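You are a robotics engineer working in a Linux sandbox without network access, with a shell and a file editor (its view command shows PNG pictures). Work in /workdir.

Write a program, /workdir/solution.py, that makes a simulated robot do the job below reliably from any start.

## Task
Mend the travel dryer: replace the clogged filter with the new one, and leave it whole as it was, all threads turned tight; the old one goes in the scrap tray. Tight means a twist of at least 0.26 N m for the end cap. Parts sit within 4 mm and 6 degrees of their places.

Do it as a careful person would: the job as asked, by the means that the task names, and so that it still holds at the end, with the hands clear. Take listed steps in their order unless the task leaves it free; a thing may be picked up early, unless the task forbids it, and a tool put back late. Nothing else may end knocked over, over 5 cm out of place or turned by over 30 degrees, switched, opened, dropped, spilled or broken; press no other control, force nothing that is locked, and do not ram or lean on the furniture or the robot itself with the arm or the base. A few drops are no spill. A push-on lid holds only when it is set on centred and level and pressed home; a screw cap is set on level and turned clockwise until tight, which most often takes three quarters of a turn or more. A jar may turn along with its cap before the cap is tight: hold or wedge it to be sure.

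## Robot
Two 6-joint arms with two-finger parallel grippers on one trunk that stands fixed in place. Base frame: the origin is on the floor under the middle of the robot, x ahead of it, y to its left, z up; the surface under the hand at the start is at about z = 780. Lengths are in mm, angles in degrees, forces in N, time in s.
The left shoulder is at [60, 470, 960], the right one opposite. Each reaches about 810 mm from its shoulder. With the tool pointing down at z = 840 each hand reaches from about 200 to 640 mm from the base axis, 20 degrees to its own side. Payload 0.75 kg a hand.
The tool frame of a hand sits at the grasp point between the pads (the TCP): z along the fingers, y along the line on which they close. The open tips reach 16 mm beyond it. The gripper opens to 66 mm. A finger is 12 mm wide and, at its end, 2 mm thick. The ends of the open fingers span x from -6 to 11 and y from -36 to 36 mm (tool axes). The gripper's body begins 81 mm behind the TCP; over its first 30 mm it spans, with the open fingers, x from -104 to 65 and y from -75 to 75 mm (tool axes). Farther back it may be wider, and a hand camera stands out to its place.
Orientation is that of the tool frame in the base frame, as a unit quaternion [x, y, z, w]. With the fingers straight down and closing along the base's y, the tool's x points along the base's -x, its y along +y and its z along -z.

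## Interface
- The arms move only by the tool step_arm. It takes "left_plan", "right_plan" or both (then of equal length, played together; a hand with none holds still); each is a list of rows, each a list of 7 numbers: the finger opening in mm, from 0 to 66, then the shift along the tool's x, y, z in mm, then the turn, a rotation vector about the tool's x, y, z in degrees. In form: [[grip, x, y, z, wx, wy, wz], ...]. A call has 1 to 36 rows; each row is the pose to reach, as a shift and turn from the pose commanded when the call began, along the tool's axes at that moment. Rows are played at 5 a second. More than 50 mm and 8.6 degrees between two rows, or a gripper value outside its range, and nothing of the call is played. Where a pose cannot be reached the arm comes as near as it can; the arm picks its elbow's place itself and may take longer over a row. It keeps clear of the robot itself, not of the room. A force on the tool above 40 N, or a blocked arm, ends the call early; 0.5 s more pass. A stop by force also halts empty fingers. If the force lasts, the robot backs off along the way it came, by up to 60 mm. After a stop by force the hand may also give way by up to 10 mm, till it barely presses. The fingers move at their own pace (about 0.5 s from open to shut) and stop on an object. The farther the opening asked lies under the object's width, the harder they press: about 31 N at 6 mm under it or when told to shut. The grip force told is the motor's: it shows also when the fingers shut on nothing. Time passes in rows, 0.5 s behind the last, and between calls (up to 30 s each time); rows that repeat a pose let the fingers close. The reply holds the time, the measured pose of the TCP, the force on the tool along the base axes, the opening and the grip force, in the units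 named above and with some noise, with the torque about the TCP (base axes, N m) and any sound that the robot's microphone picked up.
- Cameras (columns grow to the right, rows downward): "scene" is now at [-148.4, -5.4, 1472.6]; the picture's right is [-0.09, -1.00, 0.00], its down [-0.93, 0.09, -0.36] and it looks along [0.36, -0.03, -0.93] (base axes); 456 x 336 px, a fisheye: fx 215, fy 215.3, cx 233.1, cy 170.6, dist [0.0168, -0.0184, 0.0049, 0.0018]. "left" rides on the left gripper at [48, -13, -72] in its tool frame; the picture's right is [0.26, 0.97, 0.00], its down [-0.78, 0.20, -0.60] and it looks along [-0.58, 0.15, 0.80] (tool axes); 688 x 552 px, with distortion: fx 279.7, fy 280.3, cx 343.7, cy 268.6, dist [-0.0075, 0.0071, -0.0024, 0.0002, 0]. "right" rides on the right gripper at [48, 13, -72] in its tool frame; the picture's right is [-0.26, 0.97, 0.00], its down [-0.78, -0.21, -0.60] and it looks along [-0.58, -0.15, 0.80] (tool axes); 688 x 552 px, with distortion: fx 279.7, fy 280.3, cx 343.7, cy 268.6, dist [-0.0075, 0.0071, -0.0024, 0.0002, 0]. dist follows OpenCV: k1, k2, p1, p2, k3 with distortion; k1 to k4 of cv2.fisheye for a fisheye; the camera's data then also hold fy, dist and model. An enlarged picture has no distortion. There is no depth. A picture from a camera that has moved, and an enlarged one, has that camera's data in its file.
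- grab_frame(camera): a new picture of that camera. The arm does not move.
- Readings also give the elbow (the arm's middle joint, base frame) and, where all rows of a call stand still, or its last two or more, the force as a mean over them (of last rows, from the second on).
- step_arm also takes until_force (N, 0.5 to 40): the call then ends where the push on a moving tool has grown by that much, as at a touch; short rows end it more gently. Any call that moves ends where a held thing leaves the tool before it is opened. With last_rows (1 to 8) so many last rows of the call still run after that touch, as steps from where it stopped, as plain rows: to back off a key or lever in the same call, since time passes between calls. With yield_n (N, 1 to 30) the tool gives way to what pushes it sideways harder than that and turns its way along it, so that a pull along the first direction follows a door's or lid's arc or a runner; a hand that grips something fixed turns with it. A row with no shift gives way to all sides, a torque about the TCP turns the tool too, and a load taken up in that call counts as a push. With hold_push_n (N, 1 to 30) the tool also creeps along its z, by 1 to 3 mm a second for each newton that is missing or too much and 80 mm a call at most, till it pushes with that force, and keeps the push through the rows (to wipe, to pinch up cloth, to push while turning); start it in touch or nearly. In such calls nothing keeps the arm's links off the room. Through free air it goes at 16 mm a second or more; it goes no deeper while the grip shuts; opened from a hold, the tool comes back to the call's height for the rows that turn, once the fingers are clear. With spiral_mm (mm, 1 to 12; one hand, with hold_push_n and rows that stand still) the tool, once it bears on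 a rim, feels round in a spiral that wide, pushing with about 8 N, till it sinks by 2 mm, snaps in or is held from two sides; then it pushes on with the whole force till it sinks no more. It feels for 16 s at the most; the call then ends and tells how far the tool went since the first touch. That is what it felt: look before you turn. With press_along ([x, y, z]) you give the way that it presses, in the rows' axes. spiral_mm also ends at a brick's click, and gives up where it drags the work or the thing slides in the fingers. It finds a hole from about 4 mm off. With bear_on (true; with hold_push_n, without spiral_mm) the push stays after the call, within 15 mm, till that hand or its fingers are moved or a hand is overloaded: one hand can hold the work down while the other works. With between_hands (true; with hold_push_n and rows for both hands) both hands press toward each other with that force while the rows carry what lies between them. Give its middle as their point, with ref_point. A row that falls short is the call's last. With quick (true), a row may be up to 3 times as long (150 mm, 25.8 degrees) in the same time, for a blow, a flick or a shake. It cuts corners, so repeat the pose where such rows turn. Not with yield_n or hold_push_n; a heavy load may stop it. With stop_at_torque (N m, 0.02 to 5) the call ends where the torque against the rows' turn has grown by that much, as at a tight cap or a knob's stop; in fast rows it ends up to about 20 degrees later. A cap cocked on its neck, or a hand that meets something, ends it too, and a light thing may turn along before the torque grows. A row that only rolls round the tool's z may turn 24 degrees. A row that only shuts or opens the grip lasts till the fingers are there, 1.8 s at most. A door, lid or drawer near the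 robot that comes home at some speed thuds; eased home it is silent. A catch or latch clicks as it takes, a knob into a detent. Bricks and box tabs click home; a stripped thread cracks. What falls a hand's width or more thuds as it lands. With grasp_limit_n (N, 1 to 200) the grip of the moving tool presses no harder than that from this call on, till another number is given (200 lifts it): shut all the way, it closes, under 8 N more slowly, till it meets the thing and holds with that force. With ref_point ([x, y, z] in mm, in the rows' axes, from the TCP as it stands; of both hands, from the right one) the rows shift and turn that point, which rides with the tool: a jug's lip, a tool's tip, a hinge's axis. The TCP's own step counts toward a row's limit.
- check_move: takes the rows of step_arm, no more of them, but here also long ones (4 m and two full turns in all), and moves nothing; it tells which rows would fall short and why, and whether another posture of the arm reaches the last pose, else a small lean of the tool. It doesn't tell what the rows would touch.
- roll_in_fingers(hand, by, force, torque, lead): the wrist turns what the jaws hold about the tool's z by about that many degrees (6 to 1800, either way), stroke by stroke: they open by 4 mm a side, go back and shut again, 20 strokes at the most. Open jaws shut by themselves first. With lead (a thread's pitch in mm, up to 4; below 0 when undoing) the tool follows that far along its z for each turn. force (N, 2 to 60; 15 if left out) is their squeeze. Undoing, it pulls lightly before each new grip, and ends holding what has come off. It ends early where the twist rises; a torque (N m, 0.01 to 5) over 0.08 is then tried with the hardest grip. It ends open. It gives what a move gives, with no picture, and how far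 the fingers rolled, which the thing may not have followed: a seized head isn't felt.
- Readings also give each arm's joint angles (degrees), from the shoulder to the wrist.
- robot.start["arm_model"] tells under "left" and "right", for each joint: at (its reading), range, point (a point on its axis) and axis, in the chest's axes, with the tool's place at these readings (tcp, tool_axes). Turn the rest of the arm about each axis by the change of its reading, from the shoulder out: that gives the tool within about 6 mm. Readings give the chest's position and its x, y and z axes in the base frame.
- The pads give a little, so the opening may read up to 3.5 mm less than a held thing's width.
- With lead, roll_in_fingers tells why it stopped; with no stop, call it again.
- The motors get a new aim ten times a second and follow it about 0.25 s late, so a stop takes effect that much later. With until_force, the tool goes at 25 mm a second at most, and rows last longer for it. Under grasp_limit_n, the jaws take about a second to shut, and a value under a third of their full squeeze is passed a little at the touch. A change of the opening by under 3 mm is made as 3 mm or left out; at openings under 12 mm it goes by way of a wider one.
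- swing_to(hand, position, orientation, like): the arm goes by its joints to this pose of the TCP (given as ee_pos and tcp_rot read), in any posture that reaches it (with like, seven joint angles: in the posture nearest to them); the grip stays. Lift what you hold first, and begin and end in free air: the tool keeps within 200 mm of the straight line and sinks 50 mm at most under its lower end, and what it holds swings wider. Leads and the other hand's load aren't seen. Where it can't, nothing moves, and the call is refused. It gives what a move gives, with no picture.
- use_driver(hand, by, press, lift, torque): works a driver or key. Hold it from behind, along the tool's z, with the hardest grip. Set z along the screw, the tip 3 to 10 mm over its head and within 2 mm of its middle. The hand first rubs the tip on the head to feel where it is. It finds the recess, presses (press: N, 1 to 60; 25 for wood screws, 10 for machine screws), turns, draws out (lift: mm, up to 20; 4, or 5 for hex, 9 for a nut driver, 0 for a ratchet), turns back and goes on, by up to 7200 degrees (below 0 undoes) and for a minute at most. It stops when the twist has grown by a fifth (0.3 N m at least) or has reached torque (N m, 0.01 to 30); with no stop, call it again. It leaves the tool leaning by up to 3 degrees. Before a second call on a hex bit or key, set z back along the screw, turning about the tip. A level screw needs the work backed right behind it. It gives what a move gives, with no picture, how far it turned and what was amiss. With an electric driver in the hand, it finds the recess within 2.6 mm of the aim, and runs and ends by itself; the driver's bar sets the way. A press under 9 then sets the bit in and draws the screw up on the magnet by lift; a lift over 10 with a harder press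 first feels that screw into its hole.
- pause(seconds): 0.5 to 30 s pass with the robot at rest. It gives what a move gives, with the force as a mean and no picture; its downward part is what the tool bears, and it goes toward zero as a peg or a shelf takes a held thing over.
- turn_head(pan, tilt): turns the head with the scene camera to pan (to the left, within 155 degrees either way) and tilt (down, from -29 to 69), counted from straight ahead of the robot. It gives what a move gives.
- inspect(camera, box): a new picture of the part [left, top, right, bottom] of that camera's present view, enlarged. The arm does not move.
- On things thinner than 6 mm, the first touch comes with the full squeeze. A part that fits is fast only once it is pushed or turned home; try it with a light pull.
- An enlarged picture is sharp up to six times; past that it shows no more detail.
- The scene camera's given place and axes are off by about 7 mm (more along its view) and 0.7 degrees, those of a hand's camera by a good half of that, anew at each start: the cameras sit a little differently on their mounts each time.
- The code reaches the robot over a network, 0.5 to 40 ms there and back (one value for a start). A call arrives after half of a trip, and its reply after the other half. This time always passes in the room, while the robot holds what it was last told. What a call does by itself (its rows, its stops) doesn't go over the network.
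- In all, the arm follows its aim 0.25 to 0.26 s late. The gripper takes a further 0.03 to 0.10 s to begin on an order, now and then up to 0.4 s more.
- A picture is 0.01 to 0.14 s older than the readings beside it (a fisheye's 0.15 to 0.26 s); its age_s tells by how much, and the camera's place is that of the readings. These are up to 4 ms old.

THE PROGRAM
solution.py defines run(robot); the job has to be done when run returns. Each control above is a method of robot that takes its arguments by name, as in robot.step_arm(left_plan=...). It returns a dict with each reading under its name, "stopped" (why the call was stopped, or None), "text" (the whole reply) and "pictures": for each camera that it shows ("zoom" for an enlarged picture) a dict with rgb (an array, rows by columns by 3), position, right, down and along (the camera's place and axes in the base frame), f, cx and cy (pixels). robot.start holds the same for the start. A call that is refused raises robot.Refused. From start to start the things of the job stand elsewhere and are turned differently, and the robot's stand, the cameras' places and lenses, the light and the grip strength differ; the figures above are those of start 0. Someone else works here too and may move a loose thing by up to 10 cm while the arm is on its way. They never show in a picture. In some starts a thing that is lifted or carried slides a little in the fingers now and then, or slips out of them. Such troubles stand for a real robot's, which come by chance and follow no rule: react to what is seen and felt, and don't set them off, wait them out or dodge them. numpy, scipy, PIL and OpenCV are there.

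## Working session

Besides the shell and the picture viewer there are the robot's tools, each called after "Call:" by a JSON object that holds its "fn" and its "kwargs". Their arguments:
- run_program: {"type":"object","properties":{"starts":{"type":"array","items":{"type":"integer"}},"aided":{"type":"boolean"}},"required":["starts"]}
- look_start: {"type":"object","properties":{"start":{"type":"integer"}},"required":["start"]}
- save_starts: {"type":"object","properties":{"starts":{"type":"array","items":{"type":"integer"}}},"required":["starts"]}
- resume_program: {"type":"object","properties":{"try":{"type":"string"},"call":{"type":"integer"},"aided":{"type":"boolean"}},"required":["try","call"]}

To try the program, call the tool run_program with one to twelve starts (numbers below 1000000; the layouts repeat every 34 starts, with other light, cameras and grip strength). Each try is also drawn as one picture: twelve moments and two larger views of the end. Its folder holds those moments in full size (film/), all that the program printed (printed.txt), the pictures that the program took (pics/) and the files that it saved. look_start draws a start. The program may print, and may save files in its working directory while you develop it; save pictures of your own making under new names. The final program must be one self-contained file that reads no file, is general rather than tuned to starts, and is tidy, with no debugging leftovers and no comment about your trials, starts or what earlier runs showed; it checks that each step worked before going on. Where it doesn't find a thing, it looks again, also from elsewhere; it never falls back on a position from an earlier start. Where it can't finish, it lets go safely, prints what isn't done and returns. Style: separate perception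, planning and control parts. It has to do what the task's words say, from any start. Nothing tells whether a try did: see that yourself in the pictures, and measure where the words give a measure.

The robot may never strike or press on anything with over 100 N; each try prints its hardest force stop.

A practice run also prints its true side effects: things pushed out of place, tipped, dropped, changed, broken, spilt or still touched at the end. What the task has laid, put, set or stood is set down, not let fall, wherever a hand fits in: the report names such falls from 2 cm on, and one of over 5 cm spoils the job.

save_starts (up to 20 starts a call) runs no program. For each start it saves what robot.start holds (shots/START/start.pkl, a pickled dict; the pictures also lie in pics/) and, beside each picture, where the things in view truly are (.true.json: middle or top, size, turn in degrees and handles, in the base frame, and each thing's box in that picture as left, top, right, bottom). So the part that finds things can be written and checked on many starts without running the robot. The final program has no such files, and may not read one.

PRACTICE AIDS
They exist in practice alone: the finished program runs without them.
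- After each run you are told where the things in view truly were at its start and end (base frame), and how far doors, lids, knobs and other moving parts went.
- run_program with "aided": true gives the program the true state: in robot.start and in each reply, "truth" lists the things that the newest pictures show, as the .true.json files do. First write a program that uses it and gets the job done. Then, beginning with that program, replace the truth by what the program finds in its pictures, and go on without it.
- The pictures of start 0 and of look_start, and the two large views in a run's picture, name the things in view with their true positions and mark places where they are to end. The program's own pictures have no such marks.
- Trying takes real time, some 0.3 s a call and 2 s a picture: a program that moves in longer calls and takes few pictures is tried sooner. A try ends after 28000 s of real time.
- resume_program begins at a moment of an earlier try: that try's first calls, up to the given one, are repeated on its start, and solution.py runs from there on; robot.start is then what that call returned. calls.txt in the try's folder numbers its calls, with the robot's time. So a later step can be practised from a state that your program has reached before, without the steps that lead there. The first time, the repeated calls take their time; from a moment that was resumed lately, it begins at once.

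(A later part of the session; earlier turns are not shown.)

```bash
cd /workdir && cat dev/p_shapes.py dev/p_scene.py dev/p_plan.py
```

```text
# The dryer's shapes count z from the top of its body, the loose parts' from their undersides.
BODY = Shape(rims=[(28.4, -0.5, RED_INSIDE), (28.9, -4.1, RED_INSIDE), (29.1, -6.5, RED_OUTSIDE),
                   (22.3, -92.3, RED_INSIDE)],
             walls=[(28.8, -50, 28.8, -8, RED_INSIDE), (28.1, -65, 29.0, -53, RED_INSIDE),
                    (26.0, -80, 28.3, -65, RED_INSIDE)],
             solids=[(0, 28.3, -50, 28.3, -0.6), (0, 27.8, -65, 28.4, -50), (0, 25.7, -80, 27.8, -65),
                     (0, 22.2, -92.3, 25.7, -80)])
SPIGOT = Shape(rims=[(12.3, 0, RED_OUTSIDE)], walls=[(12.6, 1, 12.6, 20, RED_OUTSIDE)], solids=[(0, 12.1, 0, 12.1, 21)])
THREAD = Shape(rims=[(8.95, 31.5, ANY), (10.4, 29.4, ANY)], solids=[(0, 9.9, 21, 9.9, 29.4), (0, 9.9, 29.4, 8.85, 31.5)])
FILTER_SHAPE = Shape(rims=[(22.85, 21.3, ANY), (13.1, 21.3, ANY), (22.95, 0, ANY), (13.05, 0, ANY)],
                     walls=[(23.05, 1, 23.05, 21, ANY)], solids=[(13.2, 22.75, 0, 22.75, 21.3)])
COVER_SHAPE = Shape(rims=[(25.55, 24.1, ANY), (12.0, 24.1, ANY), (12.0, 22.1, ANY), (26.4, 0, ANY)],
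                    walls=[(26.45, 1, 26.45, 21, ANY)], solids=[(12.1, 25.45, 22.1, 25.45, 24.1), (24, 26.2, 0, 26.2, 22.1)])
CAP_SHAPE = Shape(rims=[(27.4, 13.9, ANY), (28.6, 1.3, DARK_INSIDE)], walls=[(28.65, 1.5, 28.65, 12, DARK_INSIDE)],
                  solids=[(0, 28.4, 1.3, 28.4, 12), (0, 28.4, 12, 27.3, 13.9)])

TABLE = 780.0
BODY_TOP = TABLE + 140
THREAD_TOP, THREAD_LENGTH, PITCH = 31.5, 6.0, 2.0
HANDLE_HEIGHT = TABLE + 105
TRAY_FLOOR, TRAY_DEPTH = TABLE + 4, 22.0
STRAY = 150.0       # how far from its last place a missing part is looked for first
TRAY_SIZE = np.array([130.0, 110.0])
TRAY_HUES, DRYER_HUES = (-0.1, 0.115), (0.115, 0.3)


@dataclass(frozen=True)
class Part:
    name: str
    shape: Shape
    width: float        # between the pads
    height: float
    pinch: float        # height at which it is gripped
    seat: float         # of its underside over the body's top, when fitted
    tone: tuple         # least and greatest brightness of its top, the table's being 1
    squeeze: float


CAP = Part("end cap", CAP_SHAPE, 55.7, 14.0, 10.0, 24.0, (0.0, 0.55), 25)
COVER = Part("mesh cover", COVER_SHAPE, 52.2, 24.1, 16.0, 0.0, (0.4, 1.5), 15)
OLD_FILTER = Part("clogged filter", FILTER_SHAPE, 44.5, 21.3, 15.0, 0.0, (0.0, 0.62), 15)
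NEW_FILTER = Part("new filter", FILTER_SHAPE, 44.5, 21.3, 15.0, 0.0, (0.62, 2.0), 15)


def dryer_shape(fitted):
    """The dryer with these parts on it, innermost first."""
    shape = BODY + SPIGOT + THREAD
    for part in fitted:
        shape += part.shape.raised(part.seat)
    return shape


def locate_dryer(view, guess, fitted, leeway):
    """Fit the dryer with these parts on it. As they have play on the spigot, they only hide in the last fit."""
    whole = locate(view, Placed(dryer_shape(fitted), guess.origin, guess.axis), leeway)
    if whole.quality == 0 or not fitted:
        return whole
    core = dryer_shape([part for part in fitted if part is CAP])
    start = Placed(Shape(core.rims, core.walls, whole.shape.solids), whole.origin, whole.axis)
    return best_fit([refine(view, start, guess, leeway, (6, 5, 4, 3, 2, 2)), whole])


def locate_leaning(view, guess, leeway):
    """Fit a tall shape whose tilt is hardly known. Its near end fits at any tilt, so swing it about that end."""
    fit = locate(view, guess, leeway)
    for step in (0.13, 0.065, 0.035):
        axes = [unit(fit.axis + aside) for aside in circle(step, 7)]
        fit = best_fit([fit] + [refine(view, Placed(fit.shape, fit.at(15) - 15 * axis, axis), guess, leeway, COARSE)
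                                for axis in axes])
    return fit


def locate_whole_dryer(view, guess, leeway):
    """Fit the dryer, whatever is on it and however the view is tilted."""
    options = [[NEW_FILTER, COVER, CAP][:count] for count in range(4)]
    fits = [locate_leaning(view, Placed(dryer_shape(fitted), guess.origin, guess.axis), leeway) for fitted in options]
    rough = best_fit(fits)
    if rough.quality < 0.4:
        body = Shape(BODY.rims, BODY.walls, dryer_shape([COVER, CAP]).solids)
        return best_fit([rough, locate_leaning(view, Placed(body, guess.origin, guess.axis), leeway)])
    return locate_dryer(view, rough, options[fits.index(rough)], (6, 6, 4))


def locate_askew(view, guess, radius):
    """Fit a part that may lean by up to 30 degrees."""
    upright = locate(view, guess, (radius, 15, 8))
    if upright.quality > 0.6:
        return upright
    return best_fit([upright] + [locate(view, Placed(guess.shape, guess.origin, UP + aside), (radius, 15, 12))
                                 for aside in circle(0.32, 7)])


def identify(view, guess, leeway):
    """Fit a loose part, or another part where that one's shape suits the thing better."""
    fit = locate(view, guess, leeway)
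    rivals = [shape for shape in (FILTER_SHAPE, COVER_SHAPE, CAP_SHAPE) if shape is not guess.shape]
    return best_fit([fit] + [locate(view, Placed(shape, fit.origin, UP), (8, *leeway[1:])) for shape in rivals])


def locate_on_dryer(view, dryer, part):
    """Fit a part where it belongs on the dryer; the cap may stand anywhere on its thread."""
    rise, leeway = (THREAD_LENGTH / 2, (4, 6, 7)) if part is CAP else (0, (3, 3, 3))
    return locate(view, Placed(part.shape, dryer.at(part.seat + rise), dryer.axis), leeway)


class TopView:
    """Pictures resampled onto level planes, in colours relative to the table top's."""

    STEP = 2.0

    def __init__(self, views, low, high):
        self.views = views
        self.xy = np.stack(np.meshgrid(*(np.arange(a, b, self.STEP) for a, b in zip(low, high)), indexing="ij"), -1)
        self.white = np.ones(3)
        colours = self.colours(TABLE).reshape(-1, 3)
        colours = colours[(colours.min(axis=1) > 0.7 * colours.max(axis=1))]
        self.white = np.median(colours[colours[:, 1] >= np.percentile(colours[:, 1], 50)], axis=0)

    def colours(self, z):
        points = np.dstack([self.xy, np.full(self.xy.shape[:2], z)])
        total, weight = 0.0, 1e-6
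        for view in self.views:
            pixels = view.project(points)
            share = np.clip(np.minimum(pixels, view.size - 1 - pixels).min(axis=-1, keepdims=True), 0, 20)
            total, weight = total + share * sample(view.smooth, pixels), weight + share
        return (total / weight / self.white).astype(np.float32)

    def painted(self, z, hues):
        """Where the colour is a strong red within these hues (0 is red, 1 yellow)."""
        red, green, blue = np.moveaxis(self.colours(z), -1, 0)
        hue = (green - blue) / np.maximum(red - blue, 0.02)
        return (red - green > 0.16 * (red + green + 0.08)) & (hue > hues[0]) & (hue < hues[1])

    def disc(self, radius):
        span = np.arange(-int(radius / self.STEP), int(radius / self.STEP) + 1) * self.STEP
        return (np.hypot(span[:, None], span) <= radius).astype(np.uint8)

    def mean_within(self, image, radius):
        disc = self.disc(radius)
        return cv2.filter2D(image.astype(np.float32), -1, disc / disc.sum(), borderType=cv2.BORDER_CONSTANT)

    def value(self, image, xy):
        return sample(image.astype(np.float32), ((np.asarray(xy) - self.xy[0, 0]) / self.STEP)[..., ::-1])

    def peaks(self, score, count):
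        cells = np.argwhere(score == cv2.dilate(score, self.disc(12)))
        return [self.xy[tuple(cell)] for cell in cells[np.argsort(-score[tuple(cells.T)])[:count]]]

    def best_view(self, point):
        return min(self.views, key=lambda view: np.abs(view.project(point) / view.size - 0.5).max())


def find_dryer(top, fitted):
    """The dryer's body as a placed shape, or None."""
    upright = np.prod([top.mean_within(top.painted(BODY_TOP - depth, DRYER_HUES), 18) for depth in (55, 80, 100)], axis=0)
    fits = []
    for xy in top.peaks(cv2.GaussianBlur(upright, (0, 0), 2), 3):
        guess = Placed(dryer_shape(fitted), [*xy, BODY_TOP], UP)
        fits.append(onto_level(top.best_view(guess.origin), guess, 25))
    best = best_fit(fits)
    return best if best.quality > 0.3 else None


def onto_level(view, guess, radius):
    """Fit a far, upright thing, and take its distance from the known height at which it stands."""
    fit = locate(view, guess, (radius + 12, 25, 1), count=3)
    sight = fit.origin - view.position
    fit.origin = view.position + sight * (guess.origin[2] - view.position[2]) / sight[2]
    return fit


def find_handle(top, dryer):
    """Level direction in which the dryer's handle stands out."""
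    directions = circle(1, 120)
    along = dryer.origin + directions[:, None] * np.arange(50, 140, 4)[:, None]
    orange = top.value(top.mean_within(top.painted(HANDLE_HEIGHT, DRYER_HUES), 14), along[..., :2])
    return directions[orange.mean(axis=1).argmax()]


def find_tray(top):
    """Middle of the red tray's floor, or None."""
    red = cv2.morphologyEx(top.painted(TRAY_FLOOR + TRAY_DEPTH - 6, TRAY_HUES).astype(np.uint8), cv2.MORPH_OPEN, top.disc(4))
    count, labels, stats, _ = cv2.connectedComponentsWithStats(cv2.morphologyEx(red, cv2.MORPH_CLOSE, top.disc(12)))
    for label in 1 + np.argsort(-stats[1:, cv2.CC_STAT_AREA])[:3]:
        middle, size, _ = cv2.minAreaRect(top.xy[labels == label].astype(np.float32))
        if np.all(np.abs(np.sort(size)[::-1] - TRAY_SIZE) < 28):
            return np.array([*middle, TRAY_FLOOR])
    return None


def ring_score(top, part):
    """How well the edges round each place follow the circles of the part's top."""
    shade = np.log(top.colours(TABLE + part.height + 4) + 0.15)
    gx, gy = (cv2.Sobel(shade, cv2.CV_32F, *order) / 8 for order in ((0, 1), (1, 0)))
    strength = (gx * gx + gy * gy).sum(axis=2) + 0.03 ** 2
    fields = (gx * gx - gy * gy).sum(axis=2) / strength, 2 * (gx * gy).sum(axis=2) / strength
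    x, y = np.meshgrid(*[np.arange(-17, 18) * top.STEP] * 2, indexing="ij")
    radii = [radius for radius, z, _ in part.shape.rims if z > part.height - 1]
    rings = sum(np.exp(-0.5 * ((np.hypot(x, y) - radius) / 1.3) ** 2) for radius in radii)
    angle = 2 * np.arctan2(y, x)
    return sum(cv2.filter2D(field, -1, rings * wave / rings.sum()) for field, wave in zip(fields, (np.cos(angle), np.sin(angle))))


def find_parts(top, part, near=None):
    """Things that look like the part, standing upright on or just over the table; the nearest and most alike first."""
    tone = top.colours(TABLE + part.height + 4).mean(axis=2)
    score = ring_score(top, part)
    places = top.peaks(score, 8)
    if near is not None:
        within = np.linalg.norm(top.xy - near[:2], axis=-1) < STRAY
        places = top.peaks(score * within, 4) + [xy for xy in places if level_distance(xy, near[:2]) > STRAY]
    fits = [onto_level(top.best_view([*xy, TABLE]), Placed(part.shape, [*xy, TABLE + 4], UP), 6) for xy in places
            if part.tone[0] <= np.median(top.value(tone, xy + circle(18, 16)[:, :2])) <= part.tone[1]]
    return sorted((fit for fit in fits if fit.quality > 0.3),
                  key=lambda fit: (near is not None and level_distance(fit.origin, near) > STRAY, -fit.quality))


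def follow_tray(view, guess):
    """Middle of the tray's floor from a near view that shows only a part of it, or None."""
    offsets = np.stack(np.meshgrid(*[np.arange(-135.0, 136, 3)] * 2, [0.0], indexing="ij"), -1)[:, :, 0]
    pixels = view.project(guess + offsets + TRAY_DEPTH * UP)
    red, green, _ = np.moveaxis(sample(view.smooth, pixels), -1, 0)
    painted = view.contains(pixels) & (red - green > 0.16 * (red + green) + 10)
    if not painted.any():
        return None
    table = view.contains(pixels) & ~painted & (green > 0.6 * np.median(red[painted]))
    squares = [np.abs(offsets @ turn(UP * angle)).max(axis=-1) < TRAY_SIZE.mean() / 2 for angle in range(0, 90, 3)]
    score = np.max([cv2.filter2D(1.0 * painted - table, -1, 1.0 * square, borderType=cv2.BORDER_CONSTANT)
                    for square in squares], axis=0) / squares[0].sum()
    score = cv2.GaussianBlur(score, (0, 0), 2) - 0.0008 * np.linalg.norm(offsets, axis=-1)
    offset = offsets.reshape(-1, 3)[score.argmax()]
    return guess + offset if np.linalg.norm(offset) < 45 and score.max() > 0.2 else None


def free_room(top):
    """For each place, the distance to the nearest spot that isn't seen to be bare table."""
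    colours = cv2.GaussianBlur(top.colours(TABLE), (0, 0), 0.8)
    grey = colours.mean(axis=2)
    shade = np.log(colours + 0.05)
    edge = np.hypot(cv2.Sobel(shade, cv2.CV_32F, 1, 0), cv2.Sobel(shade, cv2.CV_32F, 0, 1)).max(axis=2) / 8
    bare = (grey > 0.5) & (np.ptp(colours, axis=2) < 0.12 * grey) & (edge < 0.06)
    return cv2.distanceTransform(np.pad(bare, 1).astype(np.uint8), cv2.DIST_L2, 5)[1:-1, 1:-1] * top.STEP


# ======================================================================================================================
# Planning
# ======================================================================================================================

SHOULDERS = {"left": np.array([60.0, 470.0, 960.0]), "right": np.array([60.0, -470.0, 960.0])}
HAND_LENGTH = 200.0                     # from the wrist to the TCP
ARM_LENGTH = 606.0                      # from the shoulder to the wrist, stretched
ARM_SPAN = (250.0, 596.0)               # usable distances from the shoulder to the wrist
LEAST_BEND = 20.0                       # of the wrist, which is singular when straight
BASE_FRONT = 255.0                      # near the table, the robot's base is in the way up to this x
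PINCH = np.array([0.0, 0.0, 9.0])       # tool point that goes on a gripped part's axis
TRAVEL_HEIGHT = TABLE + 235
HAND_BOXES = np.array([[[-14, -50, -25], [15, 50, 16]], [[-24, -65, -66], [21, 65, -25]],
                       [[-25, -77, -111], [25, 77, -66]], [[-110, -30, -135], [0, 30, -65]],
                       [[25, -28, -95], [65, 28, -58]], [[-35, -35, -235], [35, 35, -111]]], float)


def bearing(side, point):
    offset = np.asarray(point)[:2] - SHOULDERS[side][:2]
    return np.degrees(np.arctan2(offset[1], offset[0]))


def nearest_first(point):
    return sorted(SHOULDERS, key=lambda side: np.linalg.norm(point - SHOULDERS[side]))


@dataclass(frozen=True)
class Stance:
    """How a hand stands over a place: leaning outward, and swivelled from the line through its shoulder."""
    side: str
    lean: float
    swivel: float = 0.0

    @property
    def upright(self):
        """The vertical in the tool frame."""
        return turn([0, self.lean, 0]) @ -UP

    def axes(self, point):
        heading = bearing(self.side, point) + self.swivel
        return turn(UP * heading) @ turn([0, -self.lean, 0]) @ np.diag([-1.0, 1.0, -1.0])

    def pose(self, point):
        """The tool pose that pinches at this point."""
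        axes = self.axes(point)
        return point - axes @ PINCH, axes

    def vantage(self, point):
        """A pose above this point, from which the camera sees it aslant; on the dryer, with the body under it."""
        tcp, axes = self.pose(point + 60 * UP)
        back = 48 if point[2] > BODY_TOP - 20 else max(30 - 1.5 * self.lean, 0)
        return tcp + back * unit(axes[:, 0] * [1, 1, 0]), axes


def wrist_offset(side, tcp, axes):
    return tcp - HAND_LENGTH * axes[:, 2] - SHOULDERS[side]


def in_reach(side, tcp, axes, spare=0.0):
    wrist = wrist_offset(side, tcp, axes)
    span = np.linalg.norm(wrist)
    if not ARM_SPAN[0] <= span <= ARM_SPAN[1] - spare:
        return False
    forearm = turn(unit(np.cross(UP, wrist)) * np.degrees(np.arccos(span / ARM_LENGTH))) @ wrist
    return angle_between(forearm, axes[:, 2]) > LEAST_BEND


def leaned_into_reach(side, tcp, axes):
    """The tool's axes, leaned outward as far as the arm needs to stretch to this point."""
    across = turn(UP * bearing(side, tcp)) @ [0, -1.0, 0]
    options = (turn(across * lean) @ axes for lean in range(0, 42, 3))
    return next((option for option in options if np.linalg.norm(wrist_offset(side, tcp, option)) < ARM_SPAN[1] - 6), axes)


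def lookout(side, point):
    """A pose high over the table from which the hand's camera has this point clear of the fingers."""
    for lean in range(0, 46, 5):
        axes = Stance(side, lean).axes(point)
        sight = axes @ [-25, 0, 230]
        tcp = point + sight * (TRAVEL_HEIGHT - point[2]) / sight[2]
        if in_reach(side, tcp, axes, 6):
            break
    return tcp, axes


def dryer_obstacle(dryer, handle):
    """Balls (x, y, z, radius) that enclose the dryer and the stand's post."""
    foot = np.append(dryer[:2], 0.0)
    return np.array([[*(foot + UP * z), 30] for z in np.arange(TABLE + 20, BODY_TOP + 20, 15)]
                    + [[*(foot + UP * HANDLE_HEIGHT + handle * out), 18] for out in range(30, 145, 10)]
                    + [[*(foot + UP * z + handle * 105), 15] for z in np.arange(TABLE + 15, HANDLE_HEIGHT, 15)])


def clearance(tcp, axes, balls):
    """Least gap between the balls and the hand on its way straight down to this pose."""
    local = (balls[:, None, :3] - tcp - np.outer(range(0, 120, 20), UP)) @ axes
    outside = np.maximum(HAND_BOXES[:, 0] - local[:, :, None], local[:, :, None] - HAND_BOXES[:, 1])
    return (np.linalg.norm(np.maximum(outside, 0), axis=-1).min(axis=(1, 2)) - balls[:, 3]).min()


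def rated_stance(side, lean, point, balls):
    """The best stance with this lean at a point on the dryer or near the table, and its merit; None if there is none."""
    if point[2] > BODY_TOP - 20:
        stance = Stance(side, lean)
        return (0.0, stance) if in_reach(side, *stance.pose(point + 40 * UP), 10) else None
    options = []
    for swivel in range(-120, 121, 15):
        stance = Stance(side, lean, swivel)
        pose = stance.pose(point)
        gap = clearance(*pose, balls) if in_reach(side, *pose, 4) else 0.0
        if gap > 12:
            cramped = max(BASE_FRONT + 15 - point[0], 0) * lean / 10
            options.append((min(gap - 40, 0) - 0.1 * abs(swivel) - cramped, stance))
    return max(options, key=lambda option: option[0], default=None)


def plan_carry(source, target, balls):
    """The stance in which to take a part at one point so that it can be set upright at another, or None."""
    options = []
    for side in SHOULDERS:
        for lean in range(0, 41, 5):
            take, put = (rated_stance(side, lean, point, balls) for point in (source, target))
            if take and put:
                options.append((take[0] + put[0] - 0.4 * abs(lean - 20), take[1]))
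    return max(options, key=lambda option: option[0], default=(0, None))[1]


def plan_strokes(point, tilts):
    """Stances for turning the cap at this point, best first, with how far the hand can swivel to either side."""
    for lean, sweep in ((0, 155), (12, 60), (16, 60), (20, 55), (25, 50), (30, 45), (35, 40), (40, 30)):
        for side in nearest_first(point):
            poses = [Stance(side, lean, swivel).pose(point + 8 * UP) for swivel in (-sweep, sweep)]
            if all(in_reach(side, tcp, tilts[side].T @ axes, 10) for tcp, axes in poses):
                yield Stance(side, lean), sweep


def plan_parking(side, lean, part, spots, balls):
    """The best of these spots (merit, place) for this hand to stand the part on, or None."""
    best = (-np.inf, None)
    for merit, spot in sorted(spots, key=lambda item: -item[0]):
        if merit <= best[0]:
            break
        rating = spot[0] > BASE_FRONT + 25 and rated_stance(side, lean, spot + part.pinch * UP, balls)
        if rating and merit + 2 * rating[0] > best[0]:
            best = merit + 2 * rating[0], spot
    return best[1]


def parking_spots(top, dryer, taken):
    """Bare places on the table, with their merit: best are roomy ones near the dryer and near the robot."""
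    room, xy = free_room(top)[::8, ::8].ravel(), top.xy[::8, ::8].reshape(-1, 2)
    for place in taken:
        room = np.minimum(room, np.linalg.norm(xy - place[:2], axis=1) - 45)
    merit = np.minimum(room, 70) - 0.1 * np.abs(np.linalg.norm(xy - dryer[:2], axis=1) - 220) - 0.15 * xy[:, 0]
    return [(merit[i], np.append(xy[i], TABLE)) for i in np.flatnonzero(room > 42)]
```

```bash
cd /workdir && cat dev/p_arm.py; cat dev/mk.sh; cat dev/x_dev.py; cat dev/y13.py
```

```text
# ======================================================================================================================
# Control
# ======================================================================================================================

OPEN = 66.0
STILL = np.zeros(3), np.zeros(3)


class Trouble(Exception):
    """A step didn't work."""


class Rig:
    """The robot and its latest readings."""

    def __init__(self, robot):
        self.robot, self.readings = robot, robot.start

    def call(self, name, **arguments):
        try:
            reply = getattr(self.robot, name)(**arguments)
        except self.robot.Refused as refusal:
            raise Trouble(f"{name} was refused: {refusal}") from refusal
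        if "left_ee_pos" in reply:
            self.readings = reply
        return reply

    def picture(self, camera, middle=None, size=None, frame=None):
        """A new picture; with middle and size (pixels), that part of the frame enlarged."""
        if middle is None:
            return self.call("grab_frame", camera=camera)["pictures"][camera]
        corner = np.clip(middle - size / 2, 0, frame - size)
        return self.call("inspect", camera=camera, box=[int(v) for v in (*corner, *(corner + size))])["pictures"]["zoom"]


class Arm:
    """One arm with its gripper and camera. Its poses are corrected for the tilt that the readings miss."""

    def __init__(self, rig, side):
        self.rig, self.side = rig, side
        self.opening = OPEN
        self.tilt = np.zeros(3)         # rotation vector, in axes that turn with the arm about its shoulder
        self.camera = None              # the wide view in the tool frame
        self.camera_turn = np.eye(3)
        self.part = self.held = None    # what it holds, and its placed shape in the tool frame

    def reading(self, name):
        return np.array(self.rig.readings[f"{self.side}_{name}"], float)

    def correction(self, tcp):
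        return turn(turn(UP * bearing(self.side, tcp)) @ self.tilt)

    @property
    def read_pose(self):
        return self.reading("ee_pos"), Rotation.from_quat(self.reading("tcp_rot")).as_matrix()

    @property
    def pose(self):
        tcp, axes = self.read_pose
        return tcp, self.correction(tcp) @ axes

    @property
    def width(self):
        return float(self.reading("grip_width"))

    @property
    def swivel(self):
        tcp, axes = self.pose
        return (np.degrees(np.arctan2(-axes[0, 1], axes[1, 1])) - bearing(self.side, tcp) + 180) % 360 - 180

    @property
    def twist(self):
        """The torque against a clockwise turn about the vertical, from the joint that rolls the hand."""
        along = -self.pose[1][:, 2]
        return float(self.reading("moment") @ along / along[2])

    @property
    def carried(self):
        """What it holds, in the base frame."""
        return self.held.moved(*self.pose)

    @property
    def holds(self):
        return abs(self.width - self.part.width) < 4

    @property
    def lean(self):
        """How far the tool leans when the held part is upright."""
        return float(np.degrees(np.arctan2(-self.held.axis[0], -self.held.axis[2])))

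    def holding_pose(self, stance, origin):
        """The tool pose, near the stance's, that has the held part upright with its underside here."""
        axes = stance.axes(origin)
        axes = turn(swing(axes @ self.held.axis, UP)) @ axes
        return origin - axes @ self.held.origin, axes

    # Moves

    def play(self, steps, **options):
        """Play steps (shift, rotation vector; along the tool's axes). Returns why they were stopped, or None."""
        rows = [[float(v) for v in (self.opening, *shift, *rotation)] for shift, rotation in steps]
        return self.rig.call("step_arm", **{f"{self.side}_plan": rows}, **options)["stopped"]

    def move(self, tcp, axes, stride=30.0, **options):
        """Go straight to a pose. Each call also takes up what the soft joints have left of the last one."""
        while True:
            start, start_axes = self.read_pose
            shift = start_axes.T @ (tcp - start)
            rotation = turn_vector(start_axes.T @ self.correction(tcp).T @ axes)
            count = int(max(np.linalg.norm(shift) / stride, np.linalg.norm(rotation) / 7.5)) + 1
            shares = np.minimum(np.arange(1, min(count + 1, 36) + 1) / count, 1)
            stopped = self.play([(shift * share, rotation * share) for share in shares], **options)
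            if stopped or count <= 36:
                return stopped

    def go(self, tcp, axes, stride=30.0):
        """Move through free air, leaning the tool where the pose is out of reach."""
        correction = self.correction(tcp)
        stopped = self.move(tcp, correction @ leaned_into_reach(self.side, tcp, correction.T @ axes), stride)
        if stopped:
            raise Trouble(f"the {self.side} arm was stopped: {stopped}")

    def rise(self, height):
        tcp, axes = self.pose
        for _ in range(2):
            if self.pose[0][2] < height - 12:
                self.go(np.append(tcp[:2], height), axes)

    def travel(self, tcp, axes):
        """Go up, across and down, so as to arrive from above."""
        start = self.pose[0]
        far = np.linalg.norm((tcp - start)[:2]) > 45
        height = max(tcp[2] + 15, TRAVEL_HEIGHT if far else 0)
        if far:
            self.rise(height)
        if abs(self.swivel) > 55:
            self.spin(-self.swivel)
        self.go(np.append(tcp[:2], height), axes)
        self.go(tcp, axes)

    def withdraw(self):
        """Go aside, out of the other arm's way and out of the head's sight of the table."""
        rest = SHOULDERS[self.side] * [0, 0.85, 0] + [290, 0, TABLE + 280]
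        if np.linalg.norm(self.pose[0] - rest) > 30:
            self.travel(rest, Stance(self.side, self.lean if self.part else -10).axes(rest))

    def creep(self, tcp, axes):
        """Go up or down in short steps, steering sideways: the joints' friction then acts steadily.

        Returns whether it got there.
        """
        way = np.sign(tcp[2] - self.pose[0][2])
        unanswered = 0.0
        while unanswered < (25 if way < 0 else 40):
            here, here_axes = self.pose
            left = way * (tcp[2] - here[2])
            if left < 0.8:
                return True
            step = min(left + 0.5, 3.0 if left < 12 else 6.0)
            if self.move(here + np.append(0.6 * (tcp - here)[:2], way * step),
                         turn(0.3 * turn_vector(axes @ here_axes.T)) @ here_axes):
                break
            unanswered += step - way * (self.pose[0][2] - here[2])
        return False

    def lower(self, tcp, axes, tolerance):
        """Creep down to a pose; again, from higher up, where that ends too far aside. Returns whether it got down."""
        for again in range(4):
            if again:
                self.go(tcp + 35 * UP, axes)
            if not self.creep(tcp, axes):
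                return False
            if level_distance(self.pose[0], tcp) < tolerance + 0.3 * again:
                break
        return True

    def touch_down(self, way, force):
        """Go straight down, by this way at most, till something bears this force. Returns whether something does."""
        tcp, axes = self.pose
        for _ in range(4):
            before = self.pose[0][2]
            if not self.move(tcp - way * UP, axes, 3.0, until_force=force):
                return False
            # The joints' friction can stop the move as well, so it counts only once the hand gets no further.
            if before - self.pose[0][2] < 2.5 or not self.holds:
                break
        return True

    def spin(self, angle, axis=-UP, shift=np.zeros(3), trim=np.zeros(3), pace=20.0, **options):
        """Turn about an axis (tool frame) through the middle of the held part, or else the pinch point.

        The shift and the trim, a small rotation vector, are in the base frame and are spread over the turn.
        """
        shift, trim = self.pose[1].T @ shift, self.pose[1].T @ trim
        pivot = self.held.at(self.part.pinch) if self.part else PINCH
        if axis[0] or trim.any():
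            pace = min(pace, 7.5)
        count = min(int((abs(angle) + np.linalg.norm(trim)) / pace) + 1, 35)
        steps = []
        for share in np.minimum(np.arange(1, count + 2) / count, 1):
            rotation = axis * angle * share
            if trim.any():
                rotation = turn_vector(turn(trim * share) @ turn(rotation))
            steps.append((pivot - turn(rotation) @ pivot + shift * share, rotation))
        return self.play(steps, **options)

    def grip(self, part, seen, squeeze):
        self.opening = 0.0
        self.play([STILL] * 3, grasp_limit_n=squeeze)
        if abs(self.width - part.width) > 4:
            raise Trouble(f"the fingers missed the {part.name}")
        self.part, self.held = part, seen.relative_to(*self.pose)
        self.held.origin[1] = 0.0

    def open(self, opening=OPEN):
        self.opening, self.part, self.held = opening, None, None
        self.play([STILL] * 2)

    # Sight

    def calibrate(self):
        """Find the camera's true place on the hand from the open fingers. Returns how well they fitted."""
        picture = self.rig.picture(self.side)
        tcp, axes = self.read_pose
        given = picture_axes(picture) @ axes
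        self.camera = View(picture, axes.T @ (picture["position"] - tcp), given)
        quality = calibrate_mount(self.camera, self.width)
        self.camera_turn = given.T @ self.camera.axes
        return quality

    def look(self, point, zoom=2.0):
        """A view from the hand, enlarged about a point."""
        tcp, axes = self.pose
        size = self.camera.size
        picture = (self.rig.picture(self.side) if zoom == 1 else
                   self.rig.picture(self.side, self.camera.project(axes.T @ (point - tcp)), size / zoom, size))
        view = View(picture, tcp + axes @ self.camera.position,
                    picture_axes(picture) @ self.read_pose[1] @ self.camera_turn @ axes.T)
        view.blockers = [Fingers(tcp, axes, self.width)]
        return view

    def learn_tilt(self, upright):
        """Correct the poses by a thing that is known to stand upright. Returns that thing, corrected too."""
        tcp = self.pose[0]
        change = swing(upright.axis, UP)
        self.tilt += turn(UP * -bearing(self.side, tcp)) @ change
        return upright.moved(tcp - turn(change) @ tcp, turn(change))
#!/bin/bash
# mk.sh [extra files]: final build without arguments; "x_dev.py" adds the logging hooks
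cd /workdir/dev; cat p_head.py p_view.py p_finger.py p_round.py p_shapes.py p_scene.py p_plan.py p_arm.py p_job.py "$@" > ../solution.py; python3 -m pyflakes ../solution.py 2>/dev/null; python3 -m py_compile ../solution.py


# ---- dev hooks
import pickle, functools, os, traceback, inspect as _inspect
np.set_printoptions(precision=1, suppress=True, linewidth=220)
_LOG = []; _T = {}; _N = [0]; _OUT = open('dev.txt', 'w'); _DEPTH = [0]; _JOB = [None]
def _p(*a): print('%3d' % _N[0] + ' ' * _DEPTH[0], *a, file=_OUT, flush=True)
_call = Rig.call
def _c(self, name, **kw):
    r = _call(self, name, **kw); _N[0] += 1
    for t in r.get('truth', []) or []:
        if 'centre' in t: _T[t['name']] = t
    extra = [l for l in r.get('text', '').split('\n') if l.strip() and not l.startswith(('left_', 'right_', 'chest', 'head', 'time_s', 'left joints', 'right joints'))] if name == 'step_arm' else []
    if extra: _p('!', *extra)
    if name in ('inspect', 'grab_frame'):
        for pic in r['pictures'].values(): _LOG.append(dict(n=_N[0], cam=kw['camera'], pic=pic, read={k: v for k, v in self.readings.items() if k not in ('pictures', 'text', 'truth')}, truth=dict(_T), fits=[]))
    return r
Rig.call = _c
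def _dump(f): return dict(rims=f.shape.rims, walls=f.shape.walls, solids=f.shape.solids, origin=f.origin.copy(), axis=f.axis.copy(), q=f.quality)
def _logged(fn):
    def w(view, guess, *a, **k):
        _IN[0] += 1
        try: f = fn(view, guess, *a, **k)
        finally: _IN[0] -= 1
        who = _inspect.stack()[1].function
        if view.blockers and who != 'onto_level' and not _IN[0]:
            who = {'locate_dryer': 'see_dryer', 'locate_on_dryer': 'see_on', 'locate_whole_dryer': 'sizeup_dryer'}.get(fn.__name__, who); g = f
            _LOG[-1]['view'] = (view.position, view.axes)
            _LOG[-1]['fits'].append(dict(who=who, guess=_dump(guess), fit=_dump(g), args=[[p.name for p in x] if isinstance(x, list) else getattr(x, 'name', x) for x in a], blockers=[_dump(b) if isinstance(b, Placed) else (b.tcp, b.axes, b.opening) for b in view.blockers]))
            arm = _JOB[0].arms[_LOG[-1]['cam']]; t = g.relative_to(*arm.pose)
            _p('#%d' % (len(_LOG) - 1), who, 'q%.2f' % g.quality, g.origin, 'd', g.origin - guess.origin, 'tilt', swing(UP, g.axis)[:2], 'tool', t.origin, swing(-UP, t.axis)[:2])
        return f
    return w
_IN = [0]; _BEST = []
locate, locate_dryer, locate_on_dryer, identify, locate_askew, locate_whole_dryer = map(_logged, (locate, locate_dryer, locate_on_dryer, identify, locate_askew, locate_whole_dryer))
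def _state(arm):
    r = arm.rig.readings; s = arm.side
    return '%s t%.0f' % (s[0], r['time_s']), arm.pose[0], 'F', r[s + '_wrist_force'], 'M', r[s + '_moment'], 'w', r[s + '_grip_width'], r[s + '_grip_force'], 'sw%.0f' % arm.swivel
def _wrap(cls, name, before=None, after=None):
    fn = getattr(cls, name, None)
    if fn is None: return
    @functools.wraps(fn)
    def w(self, *a, **k):
        if before: before(self, name, a)
        _DEPTH[0] += 1
        try: r = fn(self, *a, **k)
        except Trouble as e:
            if not hasattr(e, 'shown'): e.shown = 1; _p('RAISED', name, repr(e), _truth())
            raise
        finally: _DEPTH[0] -= 1
        if after: after(self, name, a, r)
        return r
    setattr(cls, name, w)
def _short(x): return x.name if isinstance(x, Part) else x.side if isinstance(x, Arm) else x.origin if isinstance(x, Placed) else x
def _truth():
    return ' '.join('%s%s/%s/%s' % (k, [int(v) for v in _T[n]['centre']], int(_T[n]['yaw']), _T[n].get('tilt')) for k, n in (('cap', 'end cap'), ('cov', 'mesh cover'), ('old', 'clogged filter'), ('new', 'new filter'), ('dry', 'cordless travel dryer')) if n in _T).replace(', ', ',')
for _n in [n for n, f in vars(Job).items() if callable(f) and not n.startswith(('_', 'place_of', 'use', 'overviews', 'look_for', 'draw_off', 'next_step', 'grip_anew', 'reach_round', 'take_', 'carry_stance', 'size_up', 'get_clear', 'do', 'work', 'undone', 'put_down', 'turn_cap', 'top_from'))]:
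    _wrap(Job, _n, lambda s, n, a: _p('>', n, *[_short(x) for x in a if not callable(x)]), lambda s, n, a, r: _p('<', n, _short(r) if r is not None else '', _truth() if n in ('lift', 'set_down', 'bring', 'fit', 'screw_on', 'survey', 'search') else '') if r is not None or n in ('lift', 'set_down', 'fit', 'screw_on', 'survey', 'search') else None)
_wrap(Arm, 'creep', None, lambda s, n, a, r: _p('creep', r, 'err', s.pose[0] - a[0], '%.1f' % np.linalg.norm(turn_vector(a[1] @ s.pose[1].T)), *_state(s)))
for _n in ('spin', 'touch_down', 'grip'): _wrap(Arm, _n, None, lambda s, n, a, r: _p(n, *[round(float(x), 1) for x in a if np.isscalar(x)], *_state(s), _truth()[:28] if n == 'grip' else ''))
_wrap(Job, 'turn_cap', None, lambda s, n, a, r: _p('screwed %.0f' % s.screwed, 'slant %.1f' % angle_between(a[0].pose[1] @ a[2], UP)))
_wrap(Bench, 'held_over_dryer', None, lambda s, n, a, r: _p('over', np.array(r), _truth()[:28]))
_ft = follow_tray
def follow_tray(view, guess):
    r = _ft(view, guess); _LOG[-1]['tray'] = (view.position, view.axes, guess, [_dump(b) if isinstance(b, Placed) else (b.tcp, b.axes, b.opening) for b in view.blockers], r); _p('#%d' % (len(_LOG) - 1), 'follow_tray', guess, r); return r
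_wrap(Arm, 'calibrate', None, lambda s, n, a, r: _p('calib %.2f' % r, s.camera.position))
_wrap(Arm, 'learn_tilt', None, lambda s, n, a, r: _p('tilt', s.tilt))
_init = Job.__init__
def _i(self, robot): _JOB[0] = self; _init(self, robot)
Job.__init__ = _i
_run = run
def run(robot):
    try: _run(robot)
    except Exception: _p(traceback.format_exc()); print(traceback.format_exc()[-300:])
    finally: pickle.dump(_LOG, open('log.pkl', 'wb'))
_done = set()
def _once(k):
    if k in _done: return False
    _done.add(k); _p('INJECT', k); return True
def _slip(arm):
    arm.opening = 66.0; arm.play([STILL] * 3); tcp, axes = arm.pose
    arm.move(tcp + 30 * UP, axes); arm.opening = 0.0; arm.play([STILL] * 3)
_park = Job.park
def park(self, arm):
    part = arm.part; _park(self, arm)
    if part in (CAP, COVER) and _once('lose' + part.name):
        self.bench.lose(part, self.bench.loose[part].origin + [50, -60, 0]); raise Trouble('injected loss')
Job.park = park
_ov = Job.overviews
def overviews(self, near=None):
    g = _ov(self, near)
    if near is not None and _once('no head'): next(g)
    return g
Job.overviews = overviews
_td = Arm.touch_down
def touch_down(self, way, force):
    if self.part is OLD_FILTER and _once('tray'): _slip(self); raise Trouble('injected slip')
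    return _td(self, way, force)
Arm.touch_down = touch_down
_lower = Arm.lower
def lower(self, tcp, axes, tol):
    if self.part and _once('drop' + self.part.name):
        _lower(self, tcp + ([3.5, 2, 2] if self.part is CAP else [2.5, 1.5, 3]), axes, tol); _slip(self); raise Trouble('injected slip')
    return _lower(self, tcp, axes, tol)
Arm.lower = lower
```

```bash
cd /workdir && grep -n -E "INJECT|RAISED|> search|< search|identify|search_dryer" runs/036_start11/dev.txt | cut -c1-260 | head -90
```

```text
6: 12 > search new filter
7: 12  > search_table new filter None
9: 15  < search_table True 
10: 15 < search  cap[340,-27,952]/-97/0 cov[340,-27,932]/-97/0 new[306,132,799]/-105/0 dry[333,-87,872]/-97/0
66: 76  INJECT loseend cap
67: 76  RAISED unscrew Trouble('injected loss') cap[482,-280,788]/-130/0 cov[341,-27,932]/-96/0 new[306,132,799]/-105/0 dry[333,-87,872]/-96/0
70: 84 > search end cap
71: 84  > search_table end cap [ 531.8 -341.7  779.9]
72: 84   INJECT no head
74: 90  < search_table True 
75: 90 < search  cap[482,-280,788]/-130/0 cov[341,-27,932]/-96/0 new[306,132,799]/-105/0 dry[333,-87,872]/-96/0
100:133 INJECT losemesh cover
103:141 > search mesh cover
104:141  > search_table mesh cover [ 546.8 -243.6  776.4]
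106:144  < search_table True 
107:144 < search  cap[482,-280,788]/-130/0 cov[496,-183,792]/-121/0 old[340,-28,931]/-96/0 new[306,132,799]/-105/0 dry[333,-87,872]/-96/0
128:180   INJECT tray
129:183   RAISED set_down Trouble('injected slip') cap[482,-280,788]/-130/0 cov[496,-183,792]/-121/0 old[315,-300,795]/-122/0 new[306,132,799]/-105/0 dry[334,-87,872]/-96/0
132:192 > search clogged filter
133:192  > search_table clogged filter [ 308.8 -304.9  852. ]
135:195  < search_table True 
136:195 < search  cap[482,-280,788]/-130/0 cov[496,-183,792]/-121/0 old[315,-300,795]/-122/0 new[306,132,799]/-105/0 dry[334,-87,872]/-96/0
161:241   INJECT dropnew filter
164:257   RAISED bring Trouble('injected slip') cap[482,-280,788]/-130/0 cov[496,-183,792]/-121/0 old[315,-300,795]/-122/0 new[364,-17,942]/-51/90 dry[334,-87,872]/-96/0
167:266 > search new filter
168:266  > search_dryer new filter
172:270   #56 search_dryer q0.37 [328.  -42.4 928.5] d [-16.4 -11.6 -11.5] tilt [15.   8.3] tool [ 21.    1.  101.1] [-15.9  16.5]
173:270  < search_dryer False 
174:270  > search_table new filter [ 340.9  -17.4 1004.4]
182:332  < search_table True 
183:332 < search  cap[482,-280,788]/-130/0 cov[496,-183,792]/-121/0 old[315,-300,795]/-122/0 new[364,-17,942]/-51/90 dry[334,-87,872]/-96/0
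197:356     RAISED lift Trouble('the left arm was stopped: stopped in row 3 (left hand): the held thing left the tool; the commanded pose is now the measured one') cap[482,-280,788]/-130/0 cov[496,-183,792]/-121/0 old[315,-300,795]/-122/0 new[364,-17,942]/-51/
200:366 > search new filter
201:366  > search_table new filter [662.  253.1 830.3]
210:485  < search_table False 
211:485  RAISED search Trouble("the new filter isn't found") cap[482,-280,788]/-130/0 cov[496,-183,792]/-121/0 old[315,-300,795]/-122/0 new[364,-17,942]/-51/90 dry[334,-87,872]/-96/0
214:493 > search new filter
215:493  > search_table new filter [662.  253.1 830.3]
224:612  < search_table False 
225:612  RAISED search Trouble("the new filter isn't found") cap[482,-280,788]/-130/0 cov[496,-183,792]/-121/0 old[315,-300,795]/-122/0 new[364,-17,942]/-51/90 dry[334,-87,872]/-96/0
228:620 > search new filter
229:620  > search_table new filter [662.  253.1 830.3]
238:738  < search_table False 
239:738  RAISED search Trouble("the new filter isn't found") cap[482,-280,788]/-130/0 cov[496,-183,792]/-121/0 old[315,-300,795]/-122/0 new[364,-17,942]/-51/90 dry[334,-87,872]/-96/0
242:746 > search new filter
243:746  > search_table new filter [662.  253.1 830.3]
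249:851  < search_table False 
250:851  RAISED search Trouble("the new filter isn't found") cap[482,-280,788]/-130/0 cov[496,-183,792]/-121/0 old[315,-300,795]/-122/0 new[364,-17,942]/-51/90 dry[334,-87,872]/-96/0
253:860 > search new filter
254:860  > search_table new filter [662.  253.1 830.3]
259:963  < search_table False 
260:963  RAISED search Trouble("the new filter isn't found") cap[482,-280,788]/-130/0 cov[496,-183,792]/-121/0 old[315,-300,795]/-122/0 new[364,-17,942]/-51/90 dry[334,-87,872]/-96/0
263:972 > search new filter
264:972  > search_table new filter [662.  253.1 830.3]
270:1071  < search_table False 
271:1071  RAISED search Trouble("the new filter isn't found") cap[482,-280,788]/-130/0 cov[496,-183,792]/-121/0 old[315,-300,795]/-122/0 new[364,-17,942]/-51/90 dry[334,-87,872]/-96/0
274:1079 > search new filter
275:1079  > search_table new filter [662.  253.1 830.3]
279:1174  < search_table False 
280:1174  RAISED search Trouble("the new filter isn't found") cap[482,-280,788]/-130/0 cov[496,-183,792]/-121/0 old[315,-300,795]/-122/0 new[364,-17,942]/-51/90 dry[334,-87,872]/-96/0
```

View /workdir/runs/036_start11/film.png

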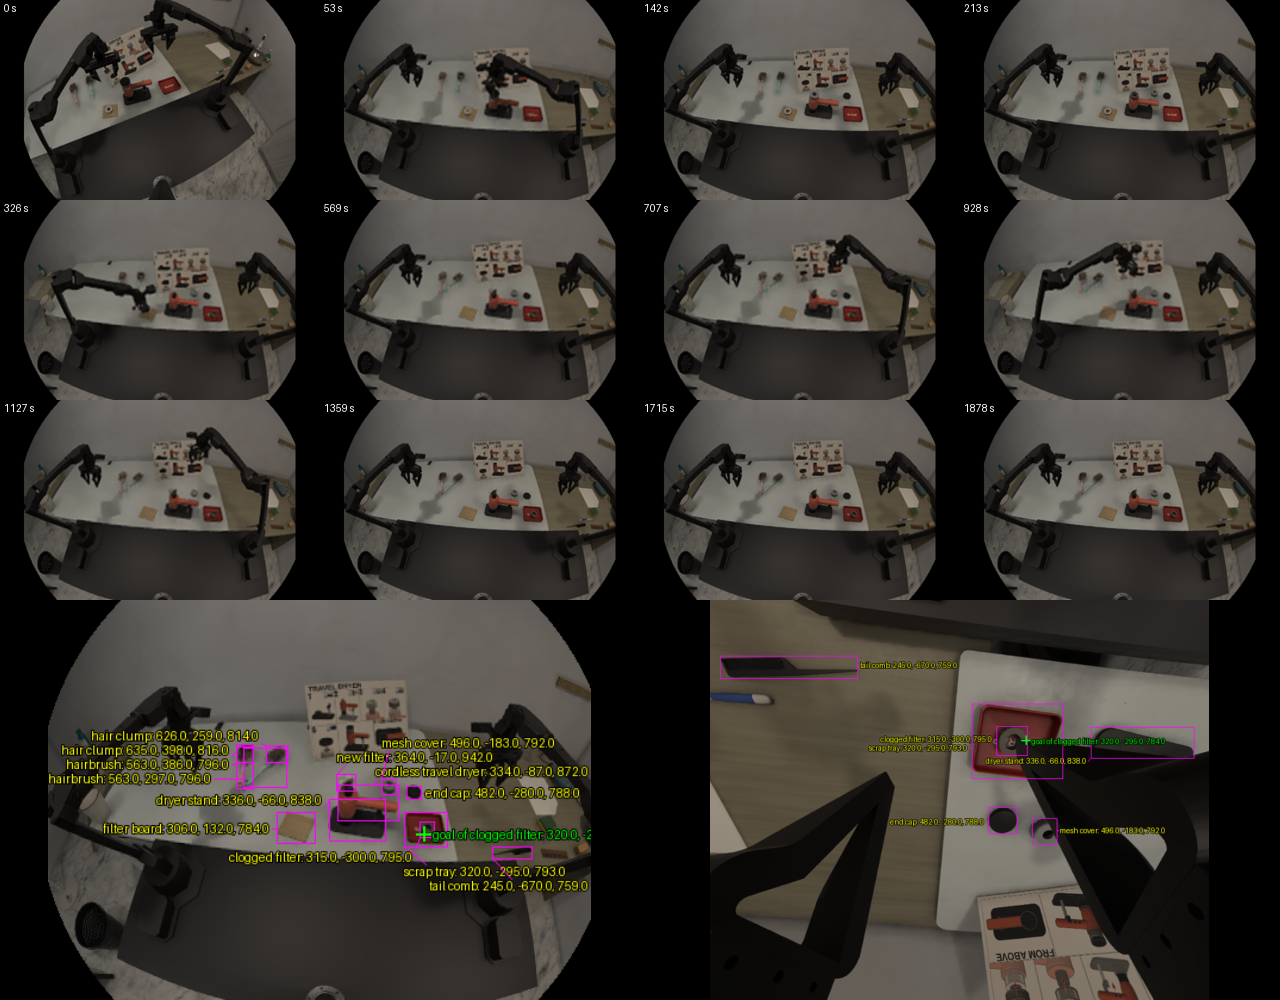

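```bash
cd /workdir && sed -n 160,200p runs/036_start11/dev.txt | cut -c1-230; grep -h -E "search_table q" runs/03[0-6]_*/dev.txt | awk '{print $4}' | sort | uniq -c | tr '\n' ' '
```

```text
241   over [ 1.2 44.1] cap[482,-280,788]/-130/0 cov
241   INJECT dropnew filter
244   creep True err [-0.8 -1.   0.5] 0.3 l t348 [340.4 -19.  984.8] F [-0.6, 1.2, 1.3] M [0.08, 0.01, -0.01] w 43.5 13.4 sw-0
254   creep True err [ 0.1 -0.2 -0.5] 0.2 l t357 [341.3 -18.2 983.8] F [-0.3, 0.2, 1.2] M [0.05, 0.06, 0.0] w 43.5 13.2 sw-0
257   RAISED bring Trouble('injected slip') cap[482,-280,788]/-130/0 cov[496,-183,792]/-121/0 old[315,-300,795]/-122/0 new[364,-17,942]/-51/90 dry[334,-87,872]/-96/0
258 > survey
266 < survey  cap[482,-280,788]/-130/0 cov[496,-183,792]/-121/0 old[315,-300,795]/-122/0 new[364,-17,942]/-51/90 dry[334,-87,872]/-96/0
266 > search new filter
266  > search_dryer new filter
269   #55 sizeup_dryer q0.61 [343.7 -30.4 916.4] d [ 3.1 -7.7 -3.6] tilt [0.2 0.4] tool [  9.6  -6.7 120. ] [-0.8 25.6]
269   tilt [-0.3 -1.2  0. ]
269   #55 see_on q0.19 [343.6 -30.2 916.3] d [-0.1  0.1 -0.1] tilt [0.1 0.6] tool [  9.7  -5.7 120.2] [-1.4 25.8]
270   #56 search_dryer q0.37 [328.  -42.4 928.5] d [-16.4 -11.6 -11.5] tilt [15.   8.3] tool [ 21.    1.  101.1] [-15.9  16.5]
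270  < search_dryer False 
270  > search_table new filter [ 340.9  -17.4 1004.4]
277   #57 search_table q0.30 [538.8  40.9 796.8] d [ 6.8 15.4 12.8] tilt [ 0.  -0.6] tool [29.7 18.5 65.6] [-0.1 20. ]
284   #58 search_table q0.27 [622.9 -77.1 806.4] d [16.9 34.9 22.4] tilt [1.3 0.3] tool [-1.4 18.2 78. ] [-1.6 23.8]
292   #60 search_table q0.20 [ 684.5 -116.7  789.4] d [5.5 0.3 5.4] tilt [-0.5  1.4] tool [52.8 -0.7 68.6] [-0.5 42.8]
306   #63 search_table q0.29 [614.5  51.6 776.1] d [ 8.7 14.6 -7.9] tilt [-0.9  1.1] tool [56.  19.1 79.6] [ 1.5 36.2]
319   #65 search_table q0.06 [590.7 350.7 788. ] d [-2.1  5.9  4. ] tilt [-0.8 -0.2] tool [38.2  5.8 79.5] [ 0.7 20.5]
327   #67 search_table q0.45 [618.9 416.3 788.4] d [21.8 26.3  4.4] tilt [ 0.  -0.3] tool [18.4 28.2 84.5] [ 0.  20.4]
332   #68 search_table q0.45 [635.4 258.8 786. ] d [22.2 15.4  2. ] tilt [-0.7  0.2] tool [15.7 22.4 85.1] [ 0.8 20.4]
332  < search_table True 
332 < search  cap[482,-280,788]/-130/0 cov[496,-183,792]/-121/0 old[315,-300,795]/-122/0 new[364,-17,942]/-51/90 dry[334,-87,872]/-96/0
332 > fit new filter
332  > bring new filter Stance(side='left', lean=20, swivel=0)
336   #69 sizeup_dryer q0.62 [339.9 -22.1 925.1] d [-4.6  8.7  5.1] tilt [-0. -0.] tool [ -1.7  -1.5 105.8] [ 0.1 20.8]
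336   tilt [6.1 0.7 0. ]
336   > take new filter Stance(side='left', lean=20, swivel=0)
339    #70 see_part q0.52 [662.6 251.9 799.7] d [27.2 -6.9 13.7] tilt [-1.3  0.8] tool [-1.5  5.7 82.4] [ 1.5 21.1]
342    #71 see_part q0.48 [665.7 255.4 793.2] d [ 3.1  3.4 -6.5] tilt [-0.7 -1.3] tool [27.1  4.4 85.1] [ 0.3 18.6]
347    creep True err [-0.5  1.7 -0.4] 0.3 l t520 [662.  258.3 840.3] F [-4.7, 1.9, 1.4] M [-0.07, -0.06, 0.01] w 65.9 0.1 sw0
348    #72 see_part q0.50 [667.1 249.1 793.5] d [ 1.3 -6.3  0.2] tilt [1.6 1.6] tool [ 8.5 -7.1 46.7] [-0.9 21.9]
354    creep True err [ 1.3  0.8 -0.6] 0.4 l t526 [665.9 250.5 816.3] F [2.7, -1.3, 1.6] M [0.07, 0.04, -0.05] w 65.9 0.1 sw-0
355    grip 15.0 l t529 [667.2 251.1 816.9] F [3.0, -1.4, 4.6] M [-0.02, 0.07, 0.02] w 47.7 11.7 sw-0 cap[482,-280,788]/-130/0 cov
355    > lift left
356     ! stopped in row 3 (left hand): the held thing left the tool; the commanded pose is now the measured one
356     RAISED lift Trouble('the left arm was stopped: stopped in row 3 (left hand): the held thing left the tool; the commanded pose is now the measured one') cap[482,-280,788]/-130/0 cov[496,-183,792]/-121/0 old[315,-300,795]/-1
357 > survey
366 < survey  cap[482,-280,788]/-130/0 cov[496,-183,792]/-121/0 old[315,-300,795]/-122/0 new[364,-17,942]/-51/90 dry[334,-87,872]/-96/0
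366 > search new filter
      2 q0.00       2 q0.01       1 q0.02       1 q0.03       1 q0.04       4 q0.05       2 q0.06       3 q0.08       2 q0.09       7 q0.10       4 q0.11       1 q0.13       2 q0.14       2 q0.15       1 q0.16       2 q0.18       1 q0.19       3 q0.20       2 q0.25       1 q0.27       1 q0.28       2 q0.29       2 q0.30       2 q0.31       5 q0.32       2 q0.34       1 q0.35       3 q0.36       2 q0.37       1 q0.38       4 q0.39       1 q0.40       1 q0.43       1 q0.44       2 q0.45       1 q0.50       1 q0.52       2 q0.53       1 q0.61       1 q0.62       1 q0.65       1 q0.66       1 q0.68       3 q0.71       3 q0.73       3 q0.74       1 q0.75       2 q0.76       2 q0.79       4 q0.80       2 q0.81       3 q0.82       1 q0.83       1 q0.87       1 q0.88       1 q0.90       1 q0.92 
```

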